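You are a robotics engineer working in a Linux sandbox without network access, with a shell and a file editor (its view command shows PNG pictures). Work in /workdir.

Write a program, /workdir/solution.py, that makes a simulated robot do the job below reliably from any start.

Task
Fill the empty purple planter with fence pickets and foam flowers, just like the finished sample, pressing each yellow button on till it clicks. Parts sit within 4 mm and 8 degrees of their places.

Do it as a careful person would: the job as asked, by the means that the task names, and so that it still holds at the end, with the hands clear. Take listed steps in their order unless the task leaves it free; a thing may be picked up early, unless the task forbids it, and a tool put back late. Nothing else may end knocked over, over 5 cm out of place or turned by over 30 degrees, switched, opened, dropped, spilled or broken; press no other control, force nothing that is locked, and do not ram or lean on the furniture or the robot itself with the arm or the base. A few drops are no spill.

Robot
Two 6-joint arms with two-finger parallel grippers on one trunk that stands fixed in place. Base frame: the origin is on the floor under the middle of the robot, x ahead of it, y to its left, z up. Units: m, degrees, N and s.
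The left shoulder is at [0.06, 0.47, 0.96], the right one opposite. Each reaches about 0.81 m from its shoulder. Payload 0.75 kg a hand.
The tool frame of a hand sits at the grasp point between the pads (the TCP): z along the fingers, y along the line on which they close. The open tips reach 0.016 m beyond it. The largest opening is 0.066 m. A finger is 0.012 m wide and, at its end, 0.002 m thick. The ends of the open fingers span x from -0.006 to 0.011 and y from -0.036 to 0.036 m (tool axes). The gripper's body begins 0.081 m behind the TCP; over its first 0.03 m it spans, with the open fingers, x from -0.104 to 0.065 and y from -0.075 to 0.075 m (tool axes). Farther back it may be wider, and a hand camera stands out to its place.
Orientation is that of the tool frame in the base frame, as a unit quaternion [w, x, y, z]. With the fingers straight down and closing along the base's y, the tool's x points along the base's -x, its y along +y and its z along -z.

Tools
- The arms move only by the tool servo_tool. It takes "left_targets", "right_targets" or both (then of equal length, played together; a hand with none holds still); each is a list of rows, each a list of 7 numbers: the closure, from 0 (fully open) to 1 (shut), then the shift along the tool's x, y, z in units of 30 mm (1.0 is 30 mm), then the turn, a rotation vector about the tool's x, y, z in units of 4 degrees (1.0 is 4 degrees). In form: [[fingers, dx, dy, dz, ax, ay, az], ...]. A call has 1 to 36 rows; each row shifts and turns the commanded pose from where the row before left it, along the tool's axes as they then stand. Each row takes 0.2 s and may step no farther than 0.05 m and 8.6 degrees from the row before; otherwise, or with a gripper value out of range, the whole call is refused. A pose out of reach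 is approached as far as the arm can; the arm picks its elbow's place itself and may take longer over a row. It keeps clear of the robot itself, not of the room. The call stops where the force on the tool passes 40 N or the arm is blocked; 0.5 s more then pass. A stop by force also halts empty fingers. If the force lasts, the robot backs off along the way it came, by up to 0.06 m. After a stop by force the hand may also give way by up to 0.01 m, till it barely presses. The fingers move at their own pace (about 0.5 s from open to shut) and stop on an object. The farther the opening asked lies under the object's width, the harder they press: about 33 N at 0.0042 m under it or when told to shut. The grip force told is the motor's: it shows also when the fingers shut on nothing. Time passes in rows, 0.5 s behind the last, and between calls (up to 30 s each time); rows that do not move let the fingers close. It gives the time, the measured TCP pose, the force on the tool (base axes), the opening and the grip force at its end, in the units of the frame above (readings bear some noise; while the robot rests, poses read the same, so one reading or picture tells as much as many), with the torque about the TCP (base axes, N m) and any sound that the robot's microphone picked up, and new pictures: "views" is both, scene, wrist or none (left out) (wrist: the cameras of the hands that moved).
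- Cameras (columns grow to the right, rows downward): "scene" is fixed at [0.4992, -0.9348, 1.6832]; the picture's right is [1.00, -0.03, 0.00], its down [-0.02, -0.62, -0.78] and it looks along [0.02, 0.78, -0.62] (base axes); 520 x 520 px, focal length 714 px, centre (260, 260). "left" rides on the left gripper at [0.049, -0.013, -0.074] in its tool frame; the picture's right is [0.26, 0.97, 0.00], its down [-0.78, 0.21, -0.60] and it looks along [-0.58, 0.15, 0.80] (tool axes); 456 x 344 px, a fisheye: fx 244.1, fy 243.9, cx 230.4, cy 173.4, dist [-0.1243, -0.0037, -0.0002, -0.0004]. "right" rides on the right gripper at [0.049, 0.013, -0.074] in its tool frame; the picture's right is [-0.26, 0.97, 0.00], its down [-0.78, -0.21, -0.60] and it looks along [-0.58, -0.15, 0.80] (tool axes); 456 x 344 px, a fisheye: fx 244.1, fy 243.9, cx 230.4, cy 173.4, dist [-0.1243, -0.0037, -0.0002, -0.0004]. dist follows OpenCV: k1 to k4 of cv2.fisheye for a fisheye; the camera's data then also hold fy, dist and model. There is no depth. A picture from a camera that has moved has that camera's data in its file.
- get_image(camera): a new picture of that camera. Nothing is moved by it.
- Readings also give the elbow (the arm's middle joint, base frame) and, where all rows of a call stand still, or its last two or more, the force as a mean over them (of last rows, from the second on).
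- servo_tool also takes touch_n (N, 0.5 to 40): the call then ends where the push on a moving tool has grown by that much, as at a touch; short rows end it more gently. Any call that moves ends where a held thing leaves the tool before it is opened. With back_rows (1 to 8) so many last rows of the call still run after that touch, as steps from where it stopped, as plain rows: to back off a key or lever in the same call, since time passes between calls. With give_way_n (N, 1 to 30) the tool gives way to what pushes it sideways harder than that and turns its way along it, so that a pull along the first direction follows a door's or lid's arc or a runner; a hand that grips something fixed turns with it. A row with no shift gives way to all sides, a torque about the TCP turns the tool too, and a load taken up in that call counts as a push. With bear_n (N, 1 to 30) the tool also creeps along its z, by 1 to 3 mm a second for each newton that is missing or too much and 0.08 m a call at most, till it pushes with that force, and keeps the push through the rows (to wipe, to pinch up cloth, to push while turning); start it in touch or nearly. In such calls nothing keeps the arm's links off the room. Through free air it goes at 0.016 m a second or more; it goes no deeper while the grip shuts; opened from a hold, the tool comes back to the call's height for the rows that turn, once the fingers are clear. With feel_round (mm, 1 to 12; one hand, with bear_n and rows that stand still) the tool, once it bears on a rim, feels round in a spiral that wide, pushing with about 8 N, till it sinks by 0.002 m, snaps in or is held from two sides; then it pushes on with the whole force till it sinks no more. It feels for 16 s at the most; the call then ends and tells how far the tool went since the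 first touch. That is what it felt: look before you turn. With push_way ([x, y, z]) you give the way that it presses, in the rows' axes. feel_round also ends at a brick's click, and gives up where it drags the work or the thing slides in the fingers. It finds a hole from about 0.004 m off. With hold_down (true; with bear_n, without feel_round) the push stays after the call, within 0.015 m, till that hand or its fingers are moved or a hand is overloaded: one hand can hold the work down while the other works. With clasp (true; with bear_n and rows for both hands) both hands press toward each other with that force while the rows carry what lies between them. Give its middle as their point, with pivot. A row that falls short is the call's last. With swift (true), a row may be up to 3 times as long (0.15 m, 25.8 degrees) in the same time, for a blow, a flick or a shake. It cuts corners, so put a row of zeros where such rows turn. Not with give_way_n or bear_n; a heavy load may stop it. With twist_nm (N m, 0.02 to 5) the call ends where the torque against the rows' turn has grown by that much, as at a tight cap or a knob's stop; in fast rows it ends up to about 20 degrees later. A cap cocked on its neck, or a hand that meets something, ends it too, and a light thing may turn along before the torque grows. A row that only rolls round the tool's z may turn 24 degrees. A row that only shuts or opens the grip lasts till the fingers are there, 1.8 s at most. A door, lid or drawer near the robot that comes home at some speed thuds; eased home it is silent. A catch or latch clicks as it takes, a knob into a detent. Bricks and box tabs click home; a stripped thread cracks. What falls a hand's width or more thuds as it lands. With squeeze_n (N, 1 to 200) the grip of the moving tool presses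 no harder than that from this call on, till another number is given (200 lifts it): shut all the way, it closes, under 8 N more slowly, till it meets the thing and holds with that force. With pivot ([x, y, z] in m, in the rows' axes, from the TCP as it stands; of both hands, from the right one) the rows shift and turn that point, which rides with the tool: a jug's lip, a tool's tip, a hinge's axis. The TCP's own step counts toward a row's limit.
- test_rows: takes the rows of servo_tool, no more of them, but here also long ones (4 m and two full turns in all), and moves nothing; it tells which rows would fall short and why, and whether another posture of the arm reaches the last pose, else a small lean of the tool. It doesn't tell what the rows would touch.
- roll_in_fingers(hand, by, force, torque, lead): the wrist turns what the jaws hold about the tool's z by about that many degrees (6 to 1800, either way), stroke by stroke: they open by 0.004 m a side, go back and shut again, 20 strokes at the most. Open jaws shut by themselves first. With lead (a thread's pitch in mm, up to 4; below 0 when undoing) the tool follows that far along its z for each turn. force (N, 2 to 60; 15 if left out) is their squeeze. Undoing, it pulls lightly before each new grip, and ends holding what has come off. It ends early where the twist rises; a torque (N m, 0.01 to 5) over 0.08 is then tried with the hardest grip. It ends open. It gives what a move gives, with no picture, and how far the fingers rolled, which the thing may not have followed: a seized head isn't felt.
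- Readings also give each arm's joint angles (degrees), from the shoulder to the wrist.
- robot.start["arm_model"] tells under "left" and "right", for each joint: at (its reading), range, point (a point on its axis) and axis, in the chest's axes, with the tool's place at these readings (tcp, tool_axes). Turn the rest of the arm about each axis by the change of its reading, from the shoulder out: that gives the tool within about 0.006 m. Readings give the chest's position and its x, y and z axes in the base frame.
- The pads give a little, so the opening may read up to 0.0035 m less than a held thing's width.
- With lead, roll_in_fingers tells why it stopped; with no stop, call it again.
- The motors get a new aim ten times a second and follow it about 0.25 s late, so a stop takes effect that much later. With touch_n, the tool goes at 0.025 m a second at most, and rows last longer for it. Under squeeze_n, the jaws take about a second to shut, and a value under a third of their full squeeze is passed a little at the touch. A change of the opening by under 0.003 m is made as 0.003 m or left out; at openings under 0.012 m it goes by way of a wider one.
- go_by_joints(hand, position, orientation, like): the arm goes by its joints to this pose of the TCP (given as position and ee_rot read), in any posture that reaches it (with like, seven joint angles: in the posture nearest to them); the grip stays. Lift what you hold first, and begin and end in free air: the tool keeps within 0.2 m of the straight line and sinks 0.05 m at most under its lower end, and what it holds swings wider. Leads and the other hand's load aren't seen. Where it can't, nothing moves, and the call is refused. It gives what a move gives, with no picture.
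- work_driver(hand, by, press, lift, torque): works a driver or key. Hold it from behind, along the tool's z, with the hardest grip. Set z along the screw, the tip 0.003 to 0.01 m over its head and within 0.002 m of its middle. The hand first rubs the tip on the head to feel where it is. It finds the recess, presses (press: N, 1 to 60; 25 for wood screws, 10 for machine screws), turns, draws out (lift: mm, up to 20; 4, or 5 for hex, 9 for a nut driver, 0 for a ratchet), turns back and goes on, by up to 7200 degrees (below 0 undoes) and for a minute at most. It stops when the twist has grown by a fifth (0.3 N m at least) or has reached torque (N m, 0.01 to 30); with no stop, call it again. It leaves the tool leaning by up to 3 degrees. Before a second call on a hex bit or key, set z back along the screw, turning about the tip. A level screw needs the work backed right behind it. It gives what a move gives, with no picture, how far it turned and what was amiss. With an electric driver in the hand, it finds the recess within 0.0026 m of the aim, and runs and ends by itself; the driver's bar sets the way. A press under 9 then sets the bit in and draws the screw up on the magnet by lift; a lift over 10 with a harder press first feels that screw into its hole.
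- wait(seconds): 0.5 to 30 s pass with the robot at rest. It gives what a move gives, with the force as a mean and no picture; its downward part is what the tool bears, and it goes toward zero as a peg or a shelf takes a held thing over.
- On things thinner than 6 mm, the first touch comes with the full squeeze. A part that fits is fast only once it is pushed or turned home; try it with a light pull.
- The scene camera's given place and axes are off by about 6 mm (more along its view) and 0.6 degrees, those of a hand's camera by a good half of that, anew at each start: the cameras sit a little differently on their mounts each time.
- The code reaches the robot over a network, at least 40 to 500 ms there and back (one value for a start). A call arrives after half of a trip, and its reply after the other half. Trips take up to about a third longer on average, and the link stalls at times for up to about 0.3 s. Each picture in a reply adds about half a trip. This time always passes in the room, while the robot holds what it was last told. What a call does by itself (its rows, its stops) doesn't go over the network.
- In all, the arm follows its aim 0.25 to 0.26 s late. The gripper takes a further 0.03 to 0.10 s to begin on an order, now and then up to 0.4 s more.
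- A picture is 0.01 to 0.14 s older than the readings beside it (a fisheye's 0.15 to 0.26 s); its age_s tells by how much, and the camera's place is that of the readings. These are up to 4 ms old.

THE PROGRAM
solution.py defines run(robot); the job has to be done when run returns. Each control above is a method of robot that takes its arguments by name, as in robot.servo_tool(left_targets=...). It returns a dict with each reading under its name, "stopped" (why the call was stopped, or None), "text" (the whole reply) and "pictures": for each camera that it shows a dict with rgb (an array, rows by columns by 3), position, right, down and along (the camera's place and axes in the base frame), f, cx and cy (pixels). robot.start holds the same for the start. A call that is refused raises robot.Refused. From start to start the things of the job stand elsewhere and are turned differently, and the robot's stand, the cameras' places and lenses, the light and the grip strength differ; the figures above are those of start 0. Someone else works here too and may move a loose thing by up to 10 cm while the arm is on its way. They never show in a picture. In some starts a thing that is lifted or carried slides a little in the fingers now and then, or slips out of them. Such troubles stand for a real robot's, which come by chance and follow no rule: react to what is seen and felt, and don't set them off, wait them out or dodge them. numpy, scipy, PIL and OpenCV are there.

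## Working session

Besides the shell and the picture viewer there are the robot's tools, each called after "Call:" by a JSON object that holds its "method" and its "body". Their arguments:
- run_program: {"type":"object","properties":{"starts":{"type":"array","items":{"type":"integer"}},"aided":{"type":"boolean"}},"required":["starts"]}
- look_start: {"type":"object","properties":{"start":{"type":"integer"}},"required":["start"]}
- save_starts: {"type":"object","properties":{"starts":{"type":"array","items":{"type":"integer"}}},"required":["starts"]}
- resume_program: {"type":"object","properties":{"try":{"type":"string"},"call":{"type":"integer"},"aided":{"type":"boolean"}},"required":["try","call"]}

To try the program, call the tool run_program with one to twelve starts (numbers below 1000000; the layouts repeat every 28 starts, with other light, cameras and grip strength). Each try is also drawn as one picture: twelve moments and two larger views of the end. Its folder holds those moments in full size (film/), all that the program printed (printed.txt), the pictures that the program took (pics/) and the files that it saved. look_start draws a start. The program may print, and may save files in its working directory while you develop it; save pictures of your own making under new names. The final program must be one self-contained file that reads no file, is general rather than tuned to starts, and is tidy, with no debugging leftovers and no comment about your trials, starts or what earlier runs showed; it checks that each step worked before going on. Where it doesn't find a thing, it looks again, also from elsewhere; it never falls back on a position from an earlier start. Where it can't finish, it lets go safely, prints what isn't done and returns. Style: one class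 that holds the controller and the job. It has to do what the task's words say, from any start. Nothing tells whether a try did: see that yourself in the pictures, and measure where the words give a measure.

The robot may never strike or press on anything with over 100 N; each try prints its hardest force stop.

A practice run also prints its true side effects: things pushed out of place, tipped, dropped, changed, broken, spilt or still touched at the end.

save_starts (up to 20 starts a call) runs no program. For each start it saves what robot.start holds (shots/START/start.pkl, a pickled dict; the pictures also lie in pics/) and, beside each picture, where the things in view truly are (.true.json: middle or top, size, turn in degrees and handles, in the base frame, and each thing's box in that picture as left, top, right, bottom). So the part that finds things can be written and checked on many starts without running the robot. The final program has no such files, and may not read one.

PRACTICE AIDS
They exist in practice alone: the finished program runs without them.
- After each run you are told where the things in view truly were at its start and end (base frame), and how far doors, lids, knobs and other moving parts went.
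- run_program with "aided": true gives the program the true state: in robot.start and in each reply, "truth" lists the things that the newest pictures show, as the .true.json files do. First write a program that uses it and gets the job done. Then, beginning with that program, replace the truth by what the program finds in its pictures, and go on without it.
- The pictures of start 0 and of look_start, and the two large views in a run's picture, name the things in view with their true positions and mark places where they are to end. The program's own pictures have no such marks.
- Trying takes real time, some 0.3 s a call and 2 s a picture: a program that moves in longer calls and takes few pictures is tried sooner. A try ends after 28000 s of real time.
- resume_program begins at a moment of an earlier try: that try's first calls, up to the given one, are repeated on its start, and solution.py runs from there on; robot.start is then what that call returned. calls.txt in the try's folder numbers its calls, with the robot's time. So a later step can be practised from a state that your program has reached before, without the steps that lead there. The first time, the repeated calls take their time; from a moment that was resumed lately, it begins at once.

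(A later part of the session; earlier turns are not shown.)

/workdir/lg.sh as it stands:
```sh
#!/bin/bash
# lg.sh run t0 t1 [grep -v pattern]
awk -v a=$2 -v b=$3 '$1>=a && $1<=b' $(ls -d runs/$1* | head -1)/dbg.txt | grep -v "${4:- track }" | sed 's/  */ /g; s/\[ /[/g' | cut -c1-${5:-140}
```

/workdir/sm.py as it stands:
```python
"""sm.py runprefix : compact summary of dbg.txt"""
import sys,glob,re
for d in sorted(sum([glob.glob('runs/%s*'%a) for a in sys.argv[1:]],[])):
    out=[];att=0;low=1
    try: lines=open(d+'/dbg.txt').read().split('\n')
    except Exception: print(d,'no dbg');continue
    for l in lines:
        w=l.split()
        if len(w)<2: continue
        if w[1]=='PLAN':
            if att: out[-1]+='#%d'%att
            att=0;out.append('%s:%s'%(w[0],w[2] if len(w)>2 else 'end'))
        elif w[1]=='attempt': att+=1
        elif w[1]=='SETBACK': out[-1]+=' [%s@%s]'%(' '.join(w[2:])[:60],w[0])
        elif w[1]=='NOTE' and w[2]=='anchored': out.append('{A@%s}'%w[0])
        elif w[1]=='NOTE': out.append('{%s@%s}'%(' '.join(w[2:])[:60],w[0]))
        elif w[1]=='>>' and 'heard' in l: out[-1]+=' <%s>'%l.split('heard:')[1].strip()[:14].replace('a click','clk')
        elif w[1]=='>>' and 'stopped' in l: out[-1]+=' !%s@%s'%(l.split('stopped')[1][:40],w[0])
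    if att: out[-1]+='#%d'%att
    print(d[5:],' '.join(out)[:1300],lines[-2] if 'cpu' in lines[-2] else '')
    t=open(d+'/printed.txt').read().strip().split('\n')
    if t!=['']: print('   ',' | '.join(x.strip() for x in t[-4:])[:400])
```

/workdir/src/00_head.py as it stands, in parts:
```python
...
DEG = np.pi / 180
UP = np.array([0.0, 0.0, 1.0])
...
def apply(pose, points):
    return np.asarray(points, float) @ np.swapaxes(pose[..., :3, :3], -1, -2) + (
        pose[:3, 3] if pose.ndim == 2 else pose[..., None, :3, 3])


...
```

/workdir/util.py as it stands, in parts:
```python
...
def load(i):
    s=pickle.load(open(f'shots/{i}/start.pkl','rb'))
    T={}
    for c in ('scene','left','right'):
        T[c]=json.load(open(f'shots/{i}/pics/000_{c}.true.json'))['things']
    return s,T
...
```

Call:
{"method": "run_program", "body": {"starts": [14,229,230,231,232,233,234,235], "aided": true}}

```text
start 14: the program ran to its end; ended at 1479 s after 935 calls; force stops 0; side effects: none; picture: runs/032_start14/film.png
truly, at the start (base frame, m): doll planter middle [0.517, 0.178, 0.778], turned -82.0 degrees; short fence picket middle [0.53, -0.121, 0.816], turned -90.0 degrees; tall fence picket middle [0.529, -0.166, 0.828], turned -90.0 degrees; tall fence picket middle [0.529, -0.031, 0.828], turned -90.0 degrees; short fence picket middle [0.53, -0.076, 0.816], turned -90.0 degrees; medium flower stem middle [0.491, -0.098, 0.81], turned -90.0 degrees; foam blossom middle [0.352, 0.149, 0.764], turned 134.0 degrees; tall flower stem middle [0.491, -0.153, 0.823], turned -90.0 degrees; foam blossom middle [0.338, 0.271, 0.764], turned 80.0 degrees; short flower stem middle [0.491, -0.043, 0.799], turned -90.0 degrees; foam blossom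 middle [0.418, 0.236, 0.764], turned -83.0 degrees; flower button middle [0.346, -0.081, 0.766], turned 40.0 degrees; flower button middle [0.427, -0.126, 0.766], turned -152.0 degrees; flower button middle [0.427, 0.083, 0.766], turned 86.0 degrees; stick holder middle [0.513, -0.098, 0.771], turned -90.0 degrees; sample planter middle [0.437, 0.436, 0.829], turned -71.0 degrees
truly, at the end (base frame, m): doll planter middle [0.517, 0.178, 0.778], turned -82.0 degrees; short fence picket middle [0.531, 0.248, 0.822], turned -82.0 degrees; tall fence picket middle [0.537, 0.203, 0.834], turned -82.0 degrees; tall fence picket middle [0.541, 0.158, 0.834], turned -82.0 degrees; short fence picket middle [0.55, 0.114, 0.822], turned -82.0 degrees; medium flower stem middle [0.498, 0.231, 0.819], turned -38.0 degrees; foam blossom middle [0.497, 0.23, 0.856], turned -142.0 degrees; tall flower stem middle [0.504, 0.176, 0.832], turned -67.0 degrees; foam blossom middle [0.504, 0.176, 0.881], turned 98.0 degrees; foam blossom middle [0.511, 0.121, 0.834], turned -22.0 degrees; flower button middle [0.504, 0.176, 0.891], turned -158.0 degrees; flower button middle [0.498, 0.231, 0.866], turned -150.0 degrees; sample planter middle [0.437, 0.436, 0.829], turned -71.0 degrees; foam strip middle [0.629, 0.515, 0.761], turned -91.0 degrees; foam strip middle [0.633, 0.57, 0.761], turned -95.0 degrees; foam strip middle [0.625, 0.46, 0.761], turned -87.0 degrees
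truly, parts that move: punch lever turns from 0 (shut) to 20 (open) degrees: -0 at the start, -0 to -0 on the way, -0 at the end; glue gun trigger slides from 0 (shut) to 10 (open) mm: -0 at the start, -0 to -0 on the way, -0 at the end; punch ram slides from 0 (shut) to 22 (open) mm: 22 at the start, 22 to 22 on the way, 22 at the end; punch catch drawer slides from 0 (shut) to 62 (open) mm: 0 at the start, 0 to 0 on the way, 0 at the end; right desk drawer slides from 0 (shut) to 320 (open) mm: 0 at the start, 0 to 0 on the way, 0 at the end; glue gun switch slides from 0 (shut) to 9 (open) mm: 0 at the start, 0 to 0 on the way, 0 at the end

start 229: the program ran to its end; ended at 1043 s after 725 calls; force stops 0; side effects: none; picture: runs/032_start229/film.png
truly, at the start (base frame, m): doll planter middle [0.455, 0.091, 0.778], turned -79.0 degrees; short fence picket middle [0.472, -0.154, 0.816], turned -84.0 degrees; tall fence picket middle [0.476, -0.199, 0.828], turned -84.0 degrees; tall fence picket middle [0.463, -0.064, 0.828], turned -84.0 degrees; short fence picket middle [0.468, -0.109, 0.816], turned -84.0 degrees; medium flower stem middle [0.432, -0.135, 0.81], turned -84.0 degrees; foam blossom middle [0.357, -0.077, 0.764], turned 126.0 degrees; tall flower stem middle [0.437, -0.19, 0.823], turned -84.0 degrees; foam blossom middle [0.298, 0.172, 0.764], turned -95.0 degrees; short flower stem middle [0.426, -0.08, 0.799], turned -84.0 degrees; foam blossom middle [0.309, 0.054, 0.764], turned 48.0 degrees; flower button middle [0.326, -0.213, 0.766], turned -28.0 degrees; flower button middle [0.271, -0.097, 0.766], turned 149.0 degrees; flower button middle [0.374, 0.131, 0.766], turned 155.0 degrees; stick holder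 middle [0.453, -0.133, 0.771], turned -84.0 degrees; glue dish middle [0.57, 0.105, 0.771], turned -90.0 degrees
truly, at the end (base frame, m): doll planter middle [0.454, 0.091, 0.778], turned -79.0 degrees; short fence picket middle [0.49, 0.029, 0.822], turned -79.0 degrees; tall fence picket middle [0.48, 0.073, 0.834], turned -79.0 degrees; tall fence picket middle [0.472, 0.117, 0.834], turned -79.0 degrees; short fence picket middle [0.465, 0.162, 0.822], turned -78.0 degrees; medium flower stem middle [0.432, 0.143, 0.819], turned -34.0 degrees; foam blossom middle [0.431, 0.142, 0.856], turned -138.0 degrees; tall flower stem middle [0.442, 0.088, 0.832], turned -19.0 degrees; foam blossom middle [0.442, 0.089, 0.881], turned -19.0 degrees; short flower stem middle [0.452, 0.034, 0.808], turned -52.0 degrees; foam blossom middle [0.452, 0.034, 0.834], turned -18.0 degrees; flower button middle [0.452, 0.034, 0.844], turned 53.0 degrees; flower button middle [0.442, 0.088, 0.891], turned -141.0 degrees; flower button middle [0.432, 0.143, 0.866], turned 120.0 degrees; sample planter middle [0.365, 0.38, 0.829], turned -104.0 degrees; foam strip middle [0.583, 0.52, 0.761], turned -95.0 degrees
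truly, parts that move: glue gun trigger slides from 0 (shut) to 10 (open) mm: -0 at the start, -0 to -0 on the way, -0 at the end; punch lever turns from 0 (shut) to 20 (open) degrees: -0 at the start, -0 to -0 on the way, -0 at the end; punch catch drawer slides from 0 (shut) to 62 (open) mm: 0 at the start, 0 to 0 on the way, 0 at the end; punch ram slides from 0 (shut) to 22 (open) mm: 22 at the start, 22 to 22 on the way, 22 at the end

start 230: the program ran to its end; ended at 1111 s after 806 calls; force stops 1, the hardest at 40 N; side effects: none; picture: runs/032_start230/film.png
truly, at the start (base frame, m): doll planter middle [0.495, 0.176, 0.778], turned 91.0 degrees; short fence picket middle [0.526, -0.114, 0.816], turned -95.0 degrees; tall fence picket middle [0.521, -0.159, 0.828], turned -95.0 degrees; tall fence picket middle [0.532, -0.024, 0.828], turned -95.0 degrees; short fence picket middle [0.529, -0.069, 0.816], turned -95.0 degrees; medium flower stem middle [0.489, -0.088, 0.81], turned -95.0 degrees; foam blossom middle [0.415, -0.086, 0.764], turned -176.0 degrees; tall flower stem middle [0.484, -0.143, 0.823], turned -95.0 degrees; foam blossom middle [0.328, 0.319, 0.764], turned -89.0 degrees; short flower stem middle [0.493, -0.033, 0.799], turned -95.0 degrees; foam blossom middle [0.374, 0.145, 0.764], turned -44.0 degrees; flower button middle [0.319, 0.041, 0.766], turned 50.0 degrees; flower button middle [0.418, 0.19, 0.766], turned 72.0 degrees; flower button middle [0.337, -0.048, 0.766], turned -168.0 degrees; sample planter middle [0.441, 0.409, 0.829], turned -99.0 degrees; stick holder middle [0.511, -0.09, 0.771], turned -95.0 degrees
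truly, at the end (base frame, m): doll planter middle [0.494, 0.176, 0.778], turned 91.0 degrees; short fence picket middle [0.471, 0.243, 0.822], turned -89.0 degrees; tall fence picket middle [0.468, 0.153, 0.834], turned -89.0 degrees; tall fence picket middle [0.471, 0.198, 0.834], turned -90.0 degrees; short fence picket middle [0.47, 0.108, 0.822], turned -90.0 degrees; medium flower stem middle [0.507, 0.121, 0.819], turned -28.0 degrees; foam blossom middle [0.507, 0.12, 0.856], turned -149.0 degrees; tall flower stem middle [0.506, 0.176, 0.832], turned -17.0 degrees; foam blossom middle [0.505, 0.176, 0.881], turned -28.0 degrees; short flower stem middle [0.506, 0.23, 0.808], turned -46.0 degrees; foam blossom middle [0.506, 0.23, 0.834], turned 32.0 degrees; flower button middle [0.506, 0.23, 0.844], turned 110.0 degrees; flower button middle [0.506, 0.176, 0.891], turned 9.0 degrees; flower button middle [0.507, 0.121, 0.866], turned -126.0 degrees; sample planter middle [0.441, 0.409, 0.829], turned -99.0 degrees; foam strip middle [0.629, 0.515, 0.761], turned -91.0 degrees
truly, parts that move: glue gun trigger slides from 0 (shut) to 10 (open) mm: -0 at the start, -0 to -0 on the way, -0 at the end; punch lever turns from 0 (shut) to 20 (open) degrees: -0 at the start, -0 to -0 on the way, -0 at the end; punch ram slides from 0 (shut) to 22 (open) mm: 22 at the start, 22 to 22 on the way, 22 at the end; punch catch drawer slides from 0 (shut) to 62 (open) mm: 0 at the start, 0 to 0 on the way, 0 at the end; right desk drawer slides from 0 (shut) to 320 (open) mm: 0 at the start, 0 to 0 on the way, 0 at the end

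start 231: the program ran to its end; ended at 1112 s after 821 calls; force stops 0; side effects: none; picture: runs/032_start231/film.png
truly, at the start (base frame, m): doll planter middle [0.476, 0.083, 0.778], turned -96.0 degrees; short fence picket middle [0.485, -0.18, 0.816], turned -89.0 degrees; tall fence picket middle [0.485, -0.225, 0.828], turned -89.0 degrees; tall fence picket middle [0.483, -0.09, 0.828], turned -89.0 degrees; short fence picket middle [0.484, -0.135, 0.816], turned -89.0 degrees; medium flower stem middle [0.446, -0.158, 0.81], turned -89.0 degrees; foam blossom middle [0.366, -0.035, 0.764], turned 55.0 degrees; tall flower stem middle [0.447, -0.213, 0.823], turned -89.0 degrees; foam blossom middle [0.381, 0.149, 0.764], turned 179.0 degrees; short flower stem middle [0.445, -0.103, 0.799], turned -89.0 degrees; foam blossom middle [0.307, 0.2, 0.764], turned 112.0 degrees; flower button middle [0.304, 0.066, 0.766], turned 142.0 degrees; flower button middle [0.372, -0.12, 0.766], turned 124.0 degrees; flower button middle [0.359, -0.208, 0.766], turned 86.0 degrees; glue dish middle [0.57, 0.105, 0.771], turned -90.0 degrees; punch lever middle [0.617, 0.235, 0.847], turned to -0.0 degrees (shut 0.0, open 20.0)
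truly, at the end (base frame, m): doll planter middle [0.476, 0.083, 0.778], turned -96.0 degrees; short fence picket middle [0.494, 0.014, 0.822], turned -96.0 degrees; tall fence picket middle [0.498, 0.058, 0.834], turned -95.0 degrees; tall fence picket middle [0.5, 0.103, 0.834], turned -96.0 degrees; short fence picket middle [0.506, 0.148, 0.822], turned -95.0 degrees; medium flower stem middle [0.47, 0.139, 0.819], turned -20.0 degrees; foam blossom middle [0.469, 0.139, 0.856], turned 84.0 degrees; tall flower stem middle [0.464, 0.084, 0.832], turned -19.0 degrees; foam blossom middle [0.463, 0.084, 0.881], turned 147.0 degrees; short flower stem middle [0.458, 0.029, 0.808], turned -50.0 degrees; foam blossom middle [0.457, 0.029, 0.834], turned -96.0 degrees; flower button middle [0.47, 0.139, 0.866], turned -162.0 degrees; flower button middle [0.464, 0.084, 0.891], turned 134.0 degrees; flower button middle [0.458, 0.029, 0.844], turned 17.0 degrees; sample planter middle [0.399, 0.385, 0.829], turned -73.0 degrees; foam strip middle [0.583, 0.52, 0.761], turned -95.0 degrees
truly, parts that move: punch lever turns from 0 (shut) to 20 (open) degrees: -0 at the start, -0 to -0 on the way, -0 at the end; glue gun trigger slides from 0 (shut) to 10 (open) mm: -0 at the start, -0 to -0 on the way, -0 at the end; punch ram slides from 0 (shut) to 22 (open) mm: 22 at the start, 22 to 22 on the way, 22 at the end; punch catch drawer slides from 0 (shut) to 62 (open) mm: 0 at the start, 0 to 0 on the way, 0 at the end; right desk drawer slides from 0 (shut) to 320 (open) mm: 0 at the start, 0 to 0 on the way, 0 at the end; glue gun switch slides from 0 (shut) to 9 (open) mm: 0 at the start, 0 to 0 on the way, 0 at the end

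start 232: the program ran to its end; ended at 2795 s after 2619 calls; force stops 0; side effects: none; picture: runs/032_start232/film.png
truly, at the start (base frame, m): doll planter middle [0.453, 0.09, 0.778], turned -96.0 degrees; short fence picket middle [0.488, -0.153, 0.816], turned -90.0 degrees; tall fence picket middle [0.487, -0.198, 0.828], turned -90.0 degrees; tall fence picket middle [0.487, -0.063, 0.828], turned -90.0 degrees; short fence picket middle [0.488, -0.108, 0.816], turned -90.0 degrees; medium flower stem middle [0.449, -0.131, 0.81], turned -90.0 degrees; foam blossom middle [0.383, -0.064, 0.764], turned 137.0 degrees; tall flower stem middle [0.449, -0.186, 0.823], turned -90.0 degrees; foam blossom middle [0.287, 0.085, 0.764], turned -50.0 degrees; short flower stem middle [0.449, -0.076, 0.799], turned -90.0 degrees; foam blossom middle [0.289, 0.239, 0.764], turned 29.0 degrees; flower button middle [0.289, 0.01, 0.766], turned -51.0 degrees; flower button middle [0.284, -0.132, 0.766], turned -155.0 degrees; flower button middle [0.294, -0.035, 0.766], turned 147.0 degrees; stick holder middle [0.471, -0.131, 0.771], turned -90.0 degrees; glue gun trigger middle [0.594, -0.063, 0.775], slid to -0.0 (shut 0.0, open 0.01)
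truly, at the end (base frame, m): doll planter middle [0.453, 0.091, 0.778], turned -96.0 degrees; short fence picket middle [0.469, 0.021, 0.822], turned -96.0 degrees; tall fence picket middle [0.474, 0.065, 0.834], turned -97.0 degrees; tall fence picket middle [0.479, 0.11, 0.834], turned -97.0 degrees; short fence picket middle [0.485, 0.155, 0.822], turned -96.0 degrees; medium flower stem middle [0.474, 0.171, 0.8], turned 123.0 degrees; foam blossom middle [0.383, -0.064, 0.764], turned 137.0 degrees; tall flower stem middle [0.441, 0.091, 0.832], turned -22.0 degrees; foam blossom middle [0.441, 0.091, 0.881], turned -37.0 degrees; short flower stem middle [0.434, 0.037, 0.808], turned -64.0 degrees; foam blossom middle [0.435, 0.037, 0.834], turned 84.0 degrees; flower button middle [0.441, 0.091, 0.891], turned -65.0 degrees; flower button middle [0.284, -0.132, 0.766], turned -155.0 degrees; flower button middle [0.434, 0.037, 0.844], turned 179.0 degrees; sample planter middle [0.405, 0.299, 0.829], turned -76.0 degrees; foam strip middle [0.579, 0.465, 0.761], turned -91.0 degrees
truly, parts that move: glue gun trigger slides from 0 (shut) to 10 (open) mm: -0 at the start, -0 to -0 on the way, -0 at the end; punch lever turns from 0 (shut) to 20 (open) degrees: -0 at the start, -0 to -0 on the way, -0 at the end; glue gun switch slides from 0 (shut) to 9 (open) mm: 0 at the start, 0 to 0 on the way, 0 at the end; punch catch drawer slides from 0 (shut) to 62 (open) mm: 0 at the start, 0 to 0 on the way, 0 at the end; punch ram slides from 0 (shut) to 22 (open) mm: 22 at the start, 22 to 22 on the way, 22 at the end; right desk drawer slides from 0 (shut) to 320 (open) mm: 0 at the start, 0 to 0 on the way, 0 at the end
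Not done: the medium stem at -55 mm along the planter.
Not done: the pink blossom at -55 mm along the planter.
Not done: the button at -55 mm along the planter.

start 233: the program ran to its end; ended at 1025 s after 674 calls; force stops 0; side effects: none; picture: runs/032_start233/film.png
truly, at the start (base frame, m): doll planter middle [0.451, 0.14, 0.778], turned 88.0 degrees; short fence picket middle [0.452, -0.153, 0.816], turned -77.0 degrees; tall fence picket middle [0.462, -0.197, 0.828], turned -77.0 degrees; tall fence picket middle [0.431, -0.066, 0.828], turned -77.0 degrees; short fence picket middle [0.442, -0.109, 0.816], turned -77.0 degrees; medium flower stem middle [0.409, -0.14, 0.81], turned -77.0 degrees; foam blossom middle [0.271, 0.111, 0.764], turned -47.0 degrees; tall flower stem middle [0.422, -0.194, 0.823], turned -77.0 degrees; foam blossom middle [0.344, 0.152, 0.764], turned -43.0 degrees; short flower stem middle [0.397, -0.087, 0.799], turned -77.0 degrees; foam blossom middle [0.281, 0.293, 0.764], turned -149.0 degrees; flower button middle [0.336, 0.011, 0.766], turned -43.0 degrees; flower button middle [0.301, -0.085, 0.766], turned 43.0 degrees; flower button middle [0.333, -0.174, 0.766], turned -33.0 degrees; stick holder middle [0.431, -0.135, 0.771], turned -77.0 degrees; sample planter middle [0.417, 0.381, 0.829], turned -107.0 degrees
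truly, at the end (base frame, m): doll planter middle [0.451, 0.14, 0.778], turned 88.0 degrees; short fence picket middle [0.425, 0.074, 0.822], turned -92.0 degrees; tall fence picket middle [0.425, 0.119, 0.834], turned -92.0 degrees; tall fence picket middle [0.428, 0.164, 0.834], turned -93.0 degrees; short fence picket middle [0.431, 0.208, 0.822], turned 89.0 degrees; medium flower stem middle [0.461, 0.084, 0.819], turned -17.0 degrees; foam blossom middle [0.461, 0.084, 0.856], turned 88.0 degrees; tall flower stem middle [0.463, 0.139, 0.832], turned -16.0 degrees; foam blossom middle [0.463, 0.139, 0.881], turned 150.0 degrees; foam blossom middle [0.466, 0.194, 0.834], turned -151.0 degrees; flower button middle [0.466, 0.195, 0.844], turned 21.0 degrees; flower button middle [0.463, 0.139, 0.891], turned 53.0 degrees; flower button middle [0.461, 0.084, 0.866], turned -101.0 degrees; sample planter middle [0.417, 0.381, 0.829], turned -107.0 degrees; foam strip middle [0.583, 0.52, 0.761], turned -95.0 degrees; foam strip middle [0.579, 0.465, 0.761], turned -91.0 degrees
truly, parts that move: glue gun trigger slides from 0 (shut) to 10 (open) mm: -0 at the start, -0 to -0 on the way, -0 at the end; punch lever turns from 0 (shut) to 20 (open) degrees: -0 at the start, -0 to -0 on the way, -0 at the end; punch catch drawer slides from 0 (shut) to 62 (open) mm: 0 at the start, 0 to 0 on the way, 0 at the end; punch ram slides from 0 (shut) to 22 (open) mm: 22 at the start, 22 to 22 on the way, 22 at the end; right desk drawer slides from 0 (shut) to 320 (open) mm: 0 at the start, 0 to 0 on the way, 0 at the end

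start 234: the program ran to its end; ended at 1129 s after 862 calls; force stops 0; side effects: none; picture: runs/032_start234/film.png
truly, at the start (base frame, m): doll planter middle [0.473, 0.145, 0.778], turned 74.0 degrees; tall fence picket middle [0.475, -0.166, 0.828], turned -109.0 degrees; tall fence picket middle [0.518, -0.038, 0.828], turned -109.0 degrees; short fence picket middle [0.505, -0.081, 0.816], turned -109.0 degrees; medium flower stem middle [0.461, -0.09, 0.81], turned -109.0 degrees; foam blossom middle [0.347, -0.109, 0.764], turned -91.0 degrees; tall flower stem middle [0.443, -0.142, 0.823], turned -109.0 degrees; foam blossom middle [0.353, 0.164, 0.764], turned -11.0 degrees; foam blossom middle [0.343, 0.295, 0.764], turned -20.0 degrees; flower button middle [0.386, -0.033, 0.766], turned -19.0 degrees; flower button middle [0.32, 0.057, 0.766], turned -18.0 degrees; flower button middle [0.364, 0.041, 0.766], turned 119.0 degrees; stick holder middle [0.481, -0.097, 0.771], turned -109.0 degrees; sample planter middle [0.455, 0.399, 0.829], turned -73.0 degrees; glue dish middle [0.62, 0.155, 0.771], turned -90.0 degrees; right desk drawer middle [0.471, 0.146, 0.649], slid to 0.0 (shut 0.0, open 0.32)
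truly, at the end (base frame, m): doll planter middle [0.473, 0.145, 0.778], turned 74.0 degrees; short fence picket middle [0.433, 0.086, 0.822], turned -106.0 degrees; tall fence picket middle [0.442, 0.13, 0.835], turned -106.0 degrees; tall fence picket middle [0.455, 0.173, 0.834], turned -106.0 degrees; short fence picket middle [0.468, 0.217, 0.822], turned -106.0 degrees; medium flower stem middle [0.47, 0.089, 0.819], turned -50.0 degrees; foam blossom middle [0.47, 0.088, 0.856], turned -46.0 degrees; tall flower stem middle [0.485, 0.141, 0.832], turned -60.0 degrees; foam blossom middle [0.485, 0.14, 0.881], turned 75.0 degrees; foam blossom middle [0.501, 0.194, 0.834], turned 13.0 degrees; flower button middle [0.47, 0.089, 0.866], turned 21.0 degrees; flower button middle [0.5, 0.194, 0.844], turned 22.0 degrees; flower button middle [0.485, 0.141, 0.891], turned -173.0 degrees; sample planter middle [0.455, 0.399, 0.829], turned -73.0 degrees; foam strip middle [0.629, 0.515, 0.761], turned -91.0 degrees; foam strip middle [0.633, 0.57, 0.761], turned -95.0 degrees
truly, parts that move: right desk drawer slides from 0 (shut) to 320 (open) mm: 0 at the start, 0 to 0 on the way, 0 at the end; glue gun trigger slides from 0 (shut) to 10 (open) mm: -0 at the start, -0 to -0 on the way, -0 at the end; punch lever turns from 0 (shut) to 20 (open) degrees: -0 at the start, -0 to -0 on the way, -0 at the end; punch ram slides from 0 (shut) to 22 (open) mm: 22 at the start, 22 to 22 on the way, 22 at the end; punch catch drawer slides from 0 (shut) to 62 (open) mm: 0 at the start, 0 to 0 on the way, 0 at the end; glue gun switch slides from 0 (shut) to 9 (open) mm: 0 at the start, 0 to 0 on the way, 0 at the end

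start 235: the program ran to its end; ended at 989 s after 809 calls; force stops 0; side effects: none; picture: runs/032_start235/film.png
truly, at the start (base frame, m): doll planter middle [0.449, 0.119, 0.778], turned -86.0 degrees; short fence picket middle [0.464, -0.125, 0.816], turned -95.0 degrees; tall fence picket middle [0.459, -0.17, 0.828], turned -95.0 degrees; tall fence picket middle [0.471, -0.035, 0.828], turned -95.0 degrees; short fence picket middle [0.468, -0.08, 0.816], turned -95.0 degrees; medium flower stem middle [0.427, -0.099, 0.81], turned -95.0 degrees; foam blossom middle [0.32, -0.128, 0.764], turned -135.0 degrees; tall flower stem middle [0.423, -0.154, 0.823], turned -95.0 degrees; foam blossom middle [0.329, 0.168, 0.764], turned -26.0 degrees; short flower stem middle [0.432, -0.044, 0.799], turned -95.0 degrees; foam blossom middle [0.393, 0.259, 0.764], turned 155.0 degrees; flower button middle [0.308, 0.038, 0.766], turned -41.0 degrees; flower button middle [0.343, 0.082, 0.766], turned 43.0 degrees; flower button middle [0.273, -0.016, 0.766], turned 93.0 degrees; stick holder middle [0.449, -0.101, 0.771], turned -95.0 degrees; punch lever middle [0.617, 0.235, 0.847], turned to -0.0 degrees (shut 0.0, open 20.0)
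truly, at the end (base frame, m): doll planter middle [0.449, 0.119, 0.778], turned -86.0 degrees; short fence picket middle [0.475, 0.053, 0.822], turned -86.0 degrees; tall fence picket middle [0.473, 0.143, 0.834], turned -86.0 degrees; tall fence picket middle [0.474, 0.098, 0.834], turned -87.0 degrees; short fence picket middle [0.467, 0.187, 0.822], turned -86.0 degrees; medium flower stem middle [0.433, 0.172, 0.819], turned -34.0 degrees; foam blossom middle [0.433, 0.172, 0.856], turned -85.0 degrees; tall flower stem middle [0.436, 0.117, 0.832], turned 2.0 degrees; foam blossom middle [0.436, 0.117, 0.881], turned 93.0 degrees; foam blossom middle [0.44, 0.063, 0.834], turned -78.0 degrees; flower button middle [0.433, 0.172, 0.866], turned 92.0 degrees; flower button middle [0.436, 0.118, 0.891], turned 45.0 degrees; sample planter middle [0.392, 0.407, 0.829], turned -94.0 degrees; foam strip middle [0.583, 0.52, 0.761], turned -95.0 degrees; foam strip middle [0.579, 0.465, 0.761], turned -91.0 degrees; foam strip middle [0.575, 0.41, 0.761], turned -87.0 degrees
truly, parts that move: punch lever turns from 0 (shut) to 20 (open) degrees: -0 at the start, -0 to -0 on the way, -0 at the end; glue gun trigger slides from 0 (shut) to 10 (open) mm: -0 at the start, -0 to -0 on the way, -0 at the end; punch ram slides from 0 (shut) to 22 (open) mm: 22 at the start, 22 to 22 on the way, 22 at the end; punch catch drawer slides from 0 (shut) to 62 (open) mm: 0 at the start, 0 to 0 on the way, 0 at the end; right desk drawer slides from 0 (shut) to 320 (open) mm: 0 at the start, 0 to 0 on the way, 0 at the end
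```

```bash
cd /workdir; python3 sm.py 032 | grep -v "Not done" | sed 's/=[0-9]*//g; s/ <snap>//g' | cut -c1-700
```

```text
032_start14 76:tpi+22:L42/20#1 182:spi+67:R25/20>h-67#1 253:sst+55:L31/4#2 353:spi+67:L48/20#1 431:tpi-22:R25/20>h-67#2 497:tpi-22:L64/20#3 630:rbl+55:L10/42#1 684:tst+0:R18/4>h-55#6 840:tst+0:L42/8#1 926:spi-67:R25/20>h-67 {rack not tracked@986}#1 994:spi-67:L48/20#1 1081:mst-55:L48/8#1 1150:pbl-55:L10/42#1 1213:bbu-55:L0/17#1 1274:bbu+55:L18/17#1 1335:obl+0:L0/42#1 1385:bbu+0:L36/17#1 1462:end 1479 cpu 83.81
032_start229 70:mst-55:R48/8#1 136:spi-67:R48/20>p+22#1 195:spi-67:L18/20#1 262:tpi-22:R36/20>p+67#1 321:tpi-22:L36/20#1 394:tpi+22:R10/20>h-67#1 449:tpi+22:R48/20#1 514:tst+0:R42/8#1 571:sst+55:R25/4#1 626:rbl+55:R25/42#1 674:spi+67:R42/20#1 734:pbl-55:L18/42#1 792:bbu-55:L18/17#1 851:obl+0:L0/42#1 897:bbu+0:L25/17 [the button has moved@914] 914:bbu+0:L18/17#1 962:bbu+55:R25/17#1 1020:end 1043 cpu 67.03
032_start230 72:mst-55:L36/4 ! in row 1 (left hand): the force on the @98 [the arm was stopped: stopped in row 1 (left hand): the force@98] 98:sst+55:L31/4#1 161:mst-55:L48/8#2 232:rbl+55:L0/42#1 285:tst+0:L56/8#1 351:tpi+22:L42/20#1 420:spi-67:R42/20>h-67#1 488:spi-67:L48/20#1 554:pbl-55:L31/42#1 602:tpi-22:R36/20>h-67#1 660:tpi-22:L42/20#1 725:spi+67:R36/20>h-67#2 804:spi+67:L48/20#2 895:bbu+55:L0/17#1 947:bbu-55:L10/17#1 998:obl+0:L0/42#1 1045:bbu+0:L31/17#1 1096:end 1111 cpu 81.56
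032_start231 71:mst-55:R48/8#3 160:spi-67:R48/20>p+67#1 214:spi-67:L25/20#1 287:tpi-22:R42/20>p+67#1 344:tpi-22:L31/20#1 402:tst+0:R42/8#3 492:tpi+22:R42/20>p+67#1 549:tpi+22:L25/20#1 607:spi+67:R48/20#2 681:pbl-55:L10/42#1 738:bbu-55:L0/17#2 802:sst+55:R25/4#2 877:rbl+55:L42/42#1 940:obl+0:L10/42#1 984:bbu+0:L31/17#1 1036:bbu+55:R25/17#1 1088:end 1112 cpu 71.2
032_start232 69:sst+55:R18/4#2 138:mst-55:L48/8 [the medium stem is not where it should be@472]#14 490:spi-67:R42/20>p+67#1 567:spi-67:L18/20#1 631:mst-55:L108/8>T {bears [1.31 0.38 1.75] [-16. 23.5 20.7]@649} 672:tpi-22:R42/20>p+67#1 731:tpi-22:L18/20#1 792:tst+0:R42/8#2 884:rbl+55:L10/42#1 940:tpi+22:R42/20>p+67#1 1001:tpi+22:L25/20#1 1064:spi+67:R42/20#2 1147:mst-55:L56/8 [the medium stem is not where it should be@1628]#22 1645:mst-55:L90/8>T 1691:mst-55:L64/8 [the medium stem is not where it should be@2176]#24 2194:mst-55:L108/8>T 2236:mst-55:L56/8 [the medium stem is not where it should be@2576]#15 2593:bbu+55:L10/17 [the button has moved@2616] 2616:bbu+55:L10/17#2 2686:obl+0:L0/42#1 27
032_start233 72:sst+55:L31/4#1 167:rbl+55:L0/42#1 218:tst+0:R48/8#1 279:mst-55:R36/4#1 336:spi+67:R56/20>p-67#1 392:spi+67:L0/20#1 463:tpi+22:L25/4#1 520:tpi-22:R48/20>p-67#1 577:tpi-22:L0/20#2 655:spi-67:R48/20#2 727:bbu+55:L0/17#1 784:pbl-55:L0/42#1 841:obl+0:L0/42#1 893:bbu+0:L10/17#1 941:bbu-55:R36/17#1 1002:end 1025 cpu 69.24
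032_start234 73:mst-55:L36/4#1 142:sst+55:L31/4#1 207:spi+67:L48/20>p-67#1 271:spi+67:L0/20#1 322:rbl+55:L0/42#1 381:tst+0:L42/8#6 527:tpi+22:L36/20#2 589:spi-67:R48/20>h-67#2 669:spi-67:L42/20#1 732:pbl-55:L25/42#1 775:tpi-22:R18/20>h-22#1 824:tpi-22:L56/20#3 926:bbu+55:L0/17#1 970:bbu-55:L10/17#1 1016:obl+0:L0/42#1 1067:bbu+0:L0/17#1 1115:end 1129 cpu 74.31
032_start235 64:tpi+22:L31/20#1 130:spi-67:R18/20>h-67#1 182:spi-67:L36/20#1 240:tpi-22:R18/20>h-67#1 291:mst-55:L31/4#1 353:tpi-22:L31/20#1 404:spi+67:R0/20>h-22#1 450:spi+67:R48/20#2 511:sst+55:L18/4#1 567:rbl+55:L0/42#1 612:pbl-55:L25/42 [the pink blossom is not where it should be@636] 663:pbl-55:L31/42#1 718:bbu+55:L0/17#1 760:tst+0:L48/8#4 853:bbu-55:L0/17#1 896:obl+0:L0/42#1 939:bbu+0:L0/17#1 976:end 989 cpu 70.33
```

```bash
cd /workdir && ./lg.sh 032_start232 150 300 "track\|probe\|spin" 150 | sed 's/medium stem//' | cut -c1-130 | head -48
```

```text
156 locate 89  *0.95/42/0.0 0.95/42/0.0 [0.1 0.08 -0.07 -0.59 0.68 -0.2 ]
160 locate 91  *0.78/65/0.0 0.78/65/0.0 [0.76 0.69 0.38 0.61 -1.4 0.07]
165 locate 95  *0.92/124/0.0 0.92/124/0.0 [-0.11 -0.91 -0.31 0.54 1.63 -1.38]
166 at grasp 0.66
168 opening 6.6
171 locate 100  held *0.68/81/0.9 0.65/79/1.0 0.70/80/0.9 [1.07 -0.8 0.2 -1.36 -1.34 -0.18]
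178 locate 102  held 0.59/79/0.6 *0.81/73/0.7 0.86/69/0.7 [1.45 2.49 -2.63 1.74 -0.77 -0.35]
182 locate 104  held *0.93/73/1.0 0.96/70/1.0 0.96/69/1.0 [0.19 0.39 0.11 0.41 -0.2 -0.03]
184 locate 106  held *0.93/72/1.0 0.96/69/1.0 0.96/69/1.0 [0.04 0.13 0.02 0.13 -0.04 -0.02]
187 attempt 0 0.85 0.0 [-0. -0. 0.]
200 contact False [0.44 -0.49 -2.78] 0.15 0.64
203 locate 129  held *0.92/72/1.0 0.94/71/1.0 0.96/70/1.0 [0.13 0.11 0.01 0.11 -0.14 0.02]
205 attempt 1 0.56 -2.43 [0. 0. 0.]
217 contact False [1.34 1.25 -1.99] -1.81 0.34
220 locate 149  held *0.93/71/1.0 0.96/69/1.0 0.96/69/1.0 [-0.44 -0.4 -0.13 -0.39 0.46 -0.07]
221 attempt 2 0.2 -4.78 [-0. 0. -0.]
227 contact False [1.02 0.51 -0.51] -1.01 0.53
230 locate 162  held *0.94/71/1.0 0.94/71/1.0 0.94/71/1.0 [-0.52 -0.41 -0.12 -0.41 0.55 -0.1 ]
234 attempt 3 0.44 -5.0 [-0. -0.3 0. ]
244 contact False [2.41 2.67 -1.78] -3.58 0.37
247 locate 182  held 0.87/71/0.7 *0.94/72/1.0 0.94/72/1.0 [-0.13 0.13 -1.23 -0.29 0.44 -0.16]
248 attempt 4 0.35 -5.0 [0.28 0.48 0. ]
263 contact False [2.68 2.7 -3. ] -3.76 0.6
266 locate 205  held *0.94/72/1.0 0.95/73/1.0 0.95/73/1.0 [-0.41 -0.3 -0.07 -0.27 0.42 -0.08]
268 attempt 5 0.55 -5.0 [-0.51 -0.36 -0. ]
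286 contact False [1.57 0.99 -3.23] -1.72 0.7
291 locate 232  held *0.92/73/1.0 0.91/74/0.9 0.91/74/0.9 [-0.8 -0.48 -0.29 -0.56 1.01 -0.32]
295 locate 234  held *0.95/73/1.0 0.95/73/1.0 0.95/74/1.0 [-0.03 0.04 0.02 0.05 0.03 -0.02]
299 attempt 6 1.03 -2.5 [0.47 -0.07 0. ]
```

```bash
cd /workdir && ./lg.sh 032_start232 187 200 "track" 150 | cut -c1-110 | head -22;  ./lg.sh 032_start232 248 264 "track" 150 | cut -c1-110 | tail -12; sed -n 1,30p show.py
```

```text
187 attempt 0 0.85 0.0 [-0. -0. 0.]
188 probe [1.33 -2.03 4.39] off 0.95 step 2.0 force 0.0 [-13.7 18.4 2.5]
189 probe [1.2 -1.51 4.86] off 0.35 step 0.0 force 0.0 [-10.2 15.5 0.9]
190 probe [1.07 -1.01 2.32] off 0.71 step 2.0 force 0.0 [5.6 -9.2 1.3]
191 probe [0.48 -0.21 2.24] off 0.39 step 0.0 force 0.0 [-3.2 4.4 -0.5]
192 probe [0.49 -0.22 2.32] off 0.41 step 0.0 force 0.0 [-3.1 4.9 0.4]
193 probe [0.49 -0.22 2.32] off 0.41 step 0.0 force 0.0 [-2.5 3.3 0.7]
193 probe [0.73 -0.63 2.63] off 0.25 step 0.0 force 0.0 [-11.5 16.6 -0.2]
194 probe [0.76 -0.84 1.06] off 0.75 step 2.0 force 0.5 [5.4 -7.2 2.7]
195 probe [0.08 0.01 0.49] off 0.14 step 0.0 force 0.5 [-6.2 9. 0.2]
196 probe [0.16 -0.21 -0.94] off 0.55 step 2.0 force 0.7 [-12. 14.2 3.7]
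197 probe [0.26 -0.36 -3.09] off 1.42 step 2.0 force 0.0 [-11.2 16.2 3.5]
198 probe [0.64 -0.47 -3.22] off 1.77 step 2.0 force 2.2 [7.7 -10.9 4.7]
198 probe [1.07 -0.58 -3.38] off 2.19 step 3.0 force 5.5 [11. -16.8 8. ]
199 probe [1.1 -0.37 -3.41] off 2.10 step 3.0 force 9.0 [13.4 -17.8 7.1]
200 probe [0.91 -0.18 -3.21] off 1.78 step 3.0 force 12.7 [13.7 -18.8 8. ]
200 contact False [0.44 -0.49 -2.78] 0.15 0.64
254 probe [0.84 -0.22 2.82] off 0.62 step 0.0 force 0.0 [-0.1 -0.1 -2. ]
255 probe [0.54 0.15 2.47] off 0.79 step 0.0 force 0.0 [9.5 -11.9 -1.2]
256 probe [-0.51 -1.36 2.05] off 1.21 step 0.0 force 0.0 [6.6 -8.5 1.5]
257 probe [0.01 -2.08 1.54] off 1.64 step 0.0 force 0.0 [3.9 -7.6 1.1]
258 probe [0.88 0.04 1.81] off 0.76 step 0.0 force 0.0 [2.3 -5.5 -2.4]
258 probe [-0.1 0.55 -0.72] off 0.34 step 2.0 force 0.0 [8.1 -10.3 0.3]
259 probe [-0.33 0.91 -2.23] off 0.31 step 2.0 force 0.6 [5.6 -10.5 3.6]
260 probe [1.1 1.96 -2.57] off 2.02 step 2.0 force 2.5 [10.3 -15.7 6.3]
261 probe [2.15 2.66 -3.27] off 3.29 step 3.0 force 5.2 [10.8 -13.9 10.2]
262 probe [2.42 2.89 -3.27] off 3.64 step 3.0 force 8.7 [0.9 4.4 10.6]
263 probe [2.51 2.67 -3.18] off 3.60 step 3.0 force 12.3 [-1.6 10.3 11.1]
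263 contact False [2.68 2.7 -3. ] -3.76 0.6
"""show.py run t0 t1 [c=cols s=scale o=overlay cam=lrs n=count crop=x0,y0,x1,y1 i=log indices f=1 (fits)]"""
from dev import *
run=sorted(glob.glob('runs/%s*'%sys.argv[1]))[0];t0,t1=float(sys.argv[2]),float(sys.argv[3])
opt=dict(a.split('=') for a in sys.argv[4:])
L=pickle.load(open(run+'/log.pkl','rb'));ims=[];lab=[]
for n,o in enumerate(L):
    if 'view_pose' not in o or not t0<=o['t']<=t1: continue
    if 'i' in opt and str(n) not in opt['i'].split(','): continue
    c=o['camera']
    if c[0] not in opt.get('cam','lrs'): continue
    p=o['pictures'][c]
    v=Record(camera=c,rgb=p['rgb'].astype(np.float32),focal=np.array([p['f'],p.get('fy',p['f'])]),centre=np.array([p['cx'],p['cy']]),dist=p.get('dist') if c!='scene' else None,pose=o['view_pose'])
    its=[]
    if opt.get('o','1')=='1': its=list(o['parts'])+list(o['racks'])
    if opt.get('o','1')=='2': its=list(o['fits'])
    crop=[float(x) for x in opt['crop'].split(',')] if 'crop' in opt else None
    ims.append(draw(v,its,int(opt.get('s',1)),crop=crop));lab.append('%d t%.0f'%(n,o['t']))
k=int(opt.get('every',1));ims=ims[::k][:int(opt.get('n',12))];lab=lab[::k]
util.montage(ims,int(opt.get('c',4)),'v/a.png',labels=lab);print(len(ims))
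```

```bash
cd /workdir && python3 - <<'EOF'
from dev import *
L=pickle.load(open('runs/032_start232/log.pkl','rb'))
for n,o in enumerate(L):
    if 'view_pose' in o and 168<o['t']<265:
        tr=[x for x in o['truth'] if 'medium flower' in x['name']];pl=[x for x in o['truth'] if 'doll' in x['name']]
        p=[p for k,p,s in o['parts'][13:] if k=='medium stem'][0];r=o['racks'][0][1]
        if tr: print(n,int(o['t']),'est mid',apply(p,47.5*UP).round(1),'true',np.array(tr[0]['centre'])*1e3,'tilt %.1f'%(np.arccos(p[2,2])/DEG),tr[0]['tilt'],tr[0].get('foot_top_z'),'rack',r[:2,3].round(1),np.array(pl[0]['centre'][:2])*1e3 if pl else '')
EOF
python3 show.py 032_start232 160 265 i=100,102,106,126,146,202 c=3 s=2 o=1 crop=100,130,320,344
```

```text
100 171 est mid [ 448.7 -130.9  853.2] true [ 449. -130.  855.] tilt 1.7 1 [0.807, 0.903] rack [453.8  89.3] [453.  90.]
102 177 est mid [373.9  49.7 965.2] true [372.  49. 966.] tilt 2.4 4 [0.918, 1.014] rack [454.3  88.8] [453.  90.]
104 182 est mid [450.7 141.6 871.6] true [447. 141. 875.] tilt 0.9 4 [0.826, 0.923] rack [454.4  88.9] [453.  90.]
106 184 est mid [450.7 143.1 865.9] true [447. 142. 869.] tilt 0.6 4 [0.821, 0.917] rack [454.4  88.9] [453.  90.]
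110 187 est mid [449.2 142.7 850.2] true [446. 142. 853.] tilt 0.5 4 [0.805, 0.901] rack [454.4  89. ] [453.  90.]
126 200 est mid [448.7 144.4 840.7] true [445. 144. 843.] tilt 1.3 4 [0.795, 0.891] rack [454.4  89.1] [453.  90.]
129 203 est mid [449.2 145.5 862.3] true [446. 145. 865.] tilt 0.1 4 [0.817, 0.913] rack [454.4  89. ] [453.  90.]
132 205 est mid [449.8 147.1 846.9] true [446. 147. 850.] tilt 1.8 6 [0.801, 0.898] rack [454.3  89.1] [453.  90.]
146 216 est mid [449.6 150.  839.9] true [446. 150. 843.] tilt 3.4 8 [0.794, 0.891] rack [454.4  89.2] [453.  90.]
149 219 est mid [449.2 145.5 863.5] true [446. 145. 866.] tilt 0.1 7 [0.818, 0.915] rack [454.4  89.1] [453.  90.]
151 220 est mid [452.8 147.4 846.9] true [449. 147. 849.] tilt 1.0 7 [0.8, 0.897] rack [454.4  89.2] [453.  90.]
159 227 est mid [452.6 149.2 840. ] true [449. 149. 843.] tilt 0.7 8 [0.794, 0.892] rack [454.3  89.3] [453.  90.]
162 230 est mid [449.7 146.9 863.2] true [446. 146. 866.] tilt 0.1 7 [0.818, 0.915] rack [454.2  89.3] [453.  90.]
167 234 est mid [451.2 148.2 846.3] true [448. 148. 849.] tilt 2.3 9 [0.801, 0.898] rack [454.3  89.3] [453.  90.]
179 243 est mid [451.4 153.8 838.4] true [448. 154. 842.] tilt 4.1 13 [0.793, 0.89] rack [454.4  89.4] [453.  90.]
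182 246 est mid [449.2 146.  864.5] true [446. 146. 868.] tilt 0.1 9 [0.819, 0.917] rack [454.3  89.3] [453.  90.]
184 248 est mid [452.6 148.3 845.6] true [449. 148. 850.] tilt 1.0 9 [0.801, 0.899] rack [454.4  89.3] [453.  90.]
202 262 est mid [453.7 151.8 837.4] true [450. 151. 842.] tilt 0.4 12 [0.794, 0.891] rack [454.4  89.5] [453.  90.]
6
```

View /workdir/v/a.png

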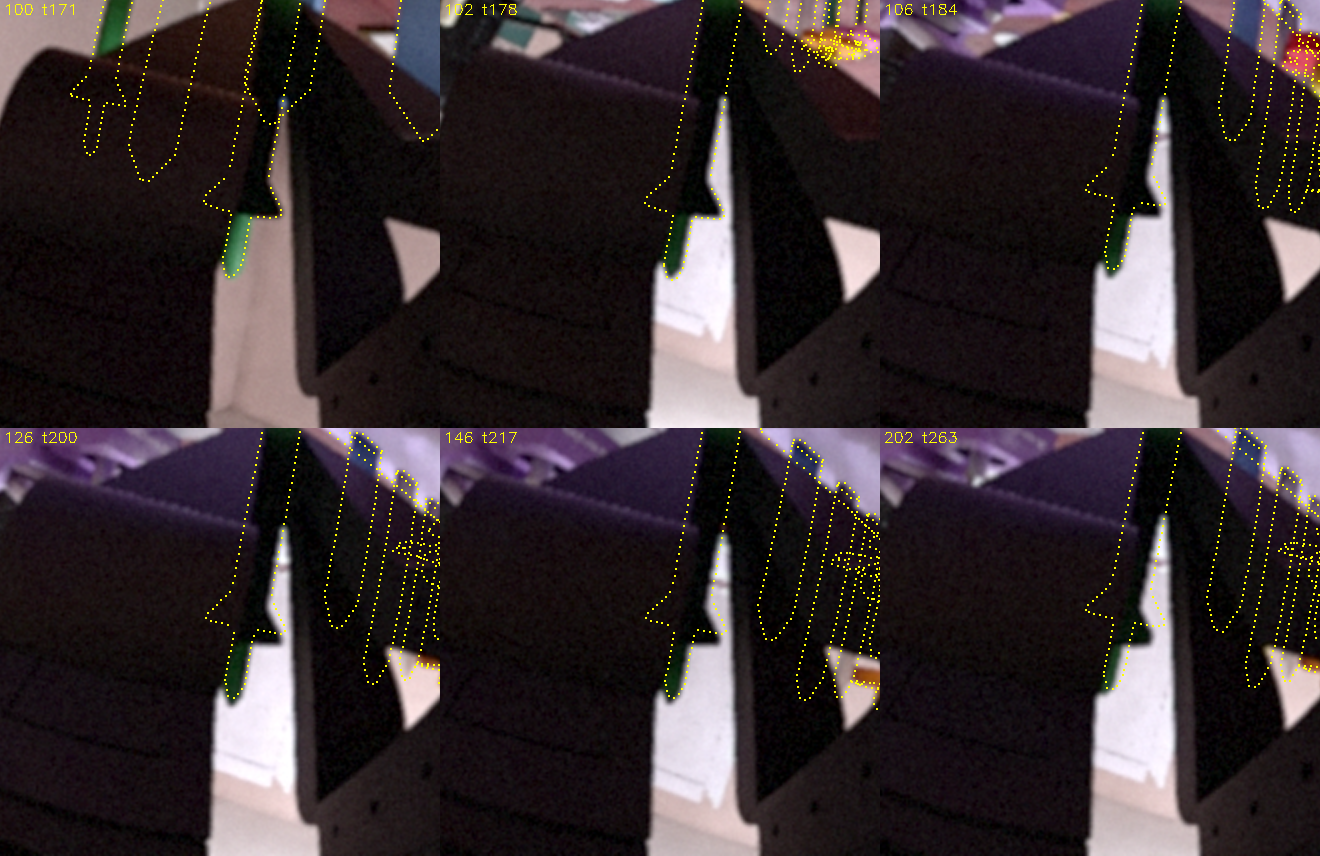

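```bash
cd /workdir && cat b1.py; echo ------; cat b3.py | head -30
```

```text
"""replays in-hand tracking of sticks on logged runs; compares with truth"""
from dev import *
from an27 import view_of
from multiprocessing import Pool
class J(PlanterJob):
    def __init__(s): s.log=[{}];s.arms={h:Record() for h in HANDS};s.out=[]
    def say(s,*w): s.out.append(w)
    def place_camera(s,v): pass
    def tool(s,h): return s.v.tool
    def screens(s,v,*a,**k): return v.fingers
def holds(run):
    lines=open(run+'/dbg.txt').read().split('\n');cur=[];plan=''
    for n,l in enumerate(lines):
        w=l.split()
        if len(w)<3: continue
        if w[1]=='PLAN': nplan=w[2].split('=')[0]
        if w[1]=='opening':
            if cur: yield plan,cur
            cur=[];plan=nplan
        if w[1]=='locate' and 'held' in w and ('picket' in w or 'stem' in w) and 'still' not in lines[n+1]:
            cur.append((int(w[2]),w[3]+' '+w[4]))
    if cur: yield plan,cur
def one(run):
    L=pickle.load(open(run+'/log.pkl','rb'));res=[]
    for plan,ev in holds(run):
        j=J();part=None;rows=[]
        for k,kind in ev[:CAP]:
            o=L[k];v=view_of(o);hand=v.camera;j.v=v
            if part is None:
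                pose=min([p for kd,p,s in o['parts'] if kd==kind],key=lambda p:np.linalg.norm(apply(p,60*UP)-v.tool[:3,3]))
                part=Record(kind=kind,carrier=hand,pose=invert(v.tool)@pose,sunk=0)
                j.arms[hand]=Record(held=part,sighted=False,grasp=Record(pad=np.array([PAD_X,0,12. if plan.split('>')[0].endswith('/4') and 'stem' in kind else 9.])))
            r=j.locate(v,part);pose=j.pose_of(part);c=apply(pose,PARTS[kind][0]/2*UP)
            tr=[t for t in o['truth'] if kind.split()[1] in t['name']]
            if not tr: continue
            t=min(tr,key=lambda t:np.linalg.norm(np.array(t['centre'])*1e3-c))
            f=j.log[-1]['fits'][-1]
            rows.append((k,np.linalg.norm(np.array(t['centre'])*1e3-c),np.arccos(min(pose[2,2],1))/DEG-t.get('tilt',0),f.share,f.foot,r or 0,*part.pose[:3,3]))
        if rows: res.append((run[5:],plan,ev[0][1],np.array(rows)))
    return res
CAP=7
if __name__=='__main__':
    runs=[r for r in sorted(sum([glob.glob('runs/%s*'%a) for a in sys.argv[1:]],[])) if os.path.exists(r+'/log.pkl')]
    with Pool(2) as p: res=sum(p.map(one,runs,1),[])
    pickle.dump(res,open('b1.pkl','wb'))
    for name in ('short picket','tall picket','stem'):
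        for w in ('/4','/20','/8'):
            sel=[r for r in res if name in r[2] and r[1].split('>')[0].endswith(w)]
            if not sel: continue
            a=np.vstack([r[3] for r in sel]);jump=np.concatenate([np.linalg.norm(np.diff(r[3][:,6:],axis=0),axis=1) for r in sel])
            print(name,w,'holds',len(sel),'n',len(a),'share %.2f foot %.2f nofoot %.2f unseen %d | tilt rms %.1f >3: %d | jumps>1: %d >3: %d'%(a[:,3].mean(),a[:,4].mean(),(a[:,4]<0.3).mean(),(a[:,5]==0).sum(),np.sqrt((a[:,2]**2).mean()),(abs(a[:,2])>3).sum(),(jump>1).sum(),(jump>3).sum()))
    for run,plan,kind,a in res:
        if (abs(a[:,2])>3).any() or np.linalg.norm(np.diff(a[:,6:],axis=0),axis=1).max(initial=0)>3: print(run,plan,' '.join('%d:%+.0f/%.1f/%.1f'%(r[0],r[2],r[3],r[4])+'!'*int(n>0 and np.linalg.norm(r[6:]-a[n-1,6:])>3) for n,r in enumerate(a[:7])))
------
from b1 import *
import lib
run='runs/'+sys.argv[1];ks=list(map(int,sys.argv[2].split(',')))
L=pickle.load(open(run+'/log.pkl','rb'));ims=[]
allf=[];orig=lib.fit_edges
def spy(*a,**k):
    f=orig(*a,**k);allf.append(f);return f
lib.fit_edges=spy
for plan,ev in holds(run):
    if ks[0] not in [k for k,_ in ev]: continue
    j=J();part=None
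    for k,kind in ev:
        if k>max(ks): break
        o=L[k];v=view_of(o);hand=v.camera;j.v=v
        if part is None:
            pose=min([p for kd,p,s in o['parts'] if kd==kind],key=lambda p:np.linalg.norm(apply(p,60*UP)-v.tool[:3,3]))
            part=Record(kind=kind,carrier=hand,pose=invert(v.tool)@pose,sunk=0)
            j.arms[hand]=Record(held=part,sighted=False,grasp=Record(pad=np.array([PAD_X,0,9.])))
        allf.clear();e=j.pose_of(part);j.locate(v,part);PlanterJob.say(j,k,*j.out[-1][4:])
        if k not in ks: continue
        px=project(v,e[:3,3][None])[0].astype(int);x0=int(np.clip(px[0]-40,0,376));y0=int(np.clip(px[1]-35,0,250))
        for f in (allf[1],allf[2]):
            im=cv2.resize((255*(v.rgb[y0:y0+130,x0:x0+80,::-1]/255.)**.8).astype(np.uint8),None,fx=3,fy=3,interpolation=cv2.INTER_CUBIC)
            for p,s,kk in zip(*f.dbg[:3]):
                q=(p+.5-(x0,y0))*3;cv2.circle(im,(int(q[0]),int(q[1])),1,(0,255,0) if kk else (0,0,255) if s else (255,0,255),-1)
            cv2.putText(im,str(k),(2,12),0,.45,(0,255,255));ims.append(im)
cv2.imwrite('v/a.png',np.hstack(ims))
```

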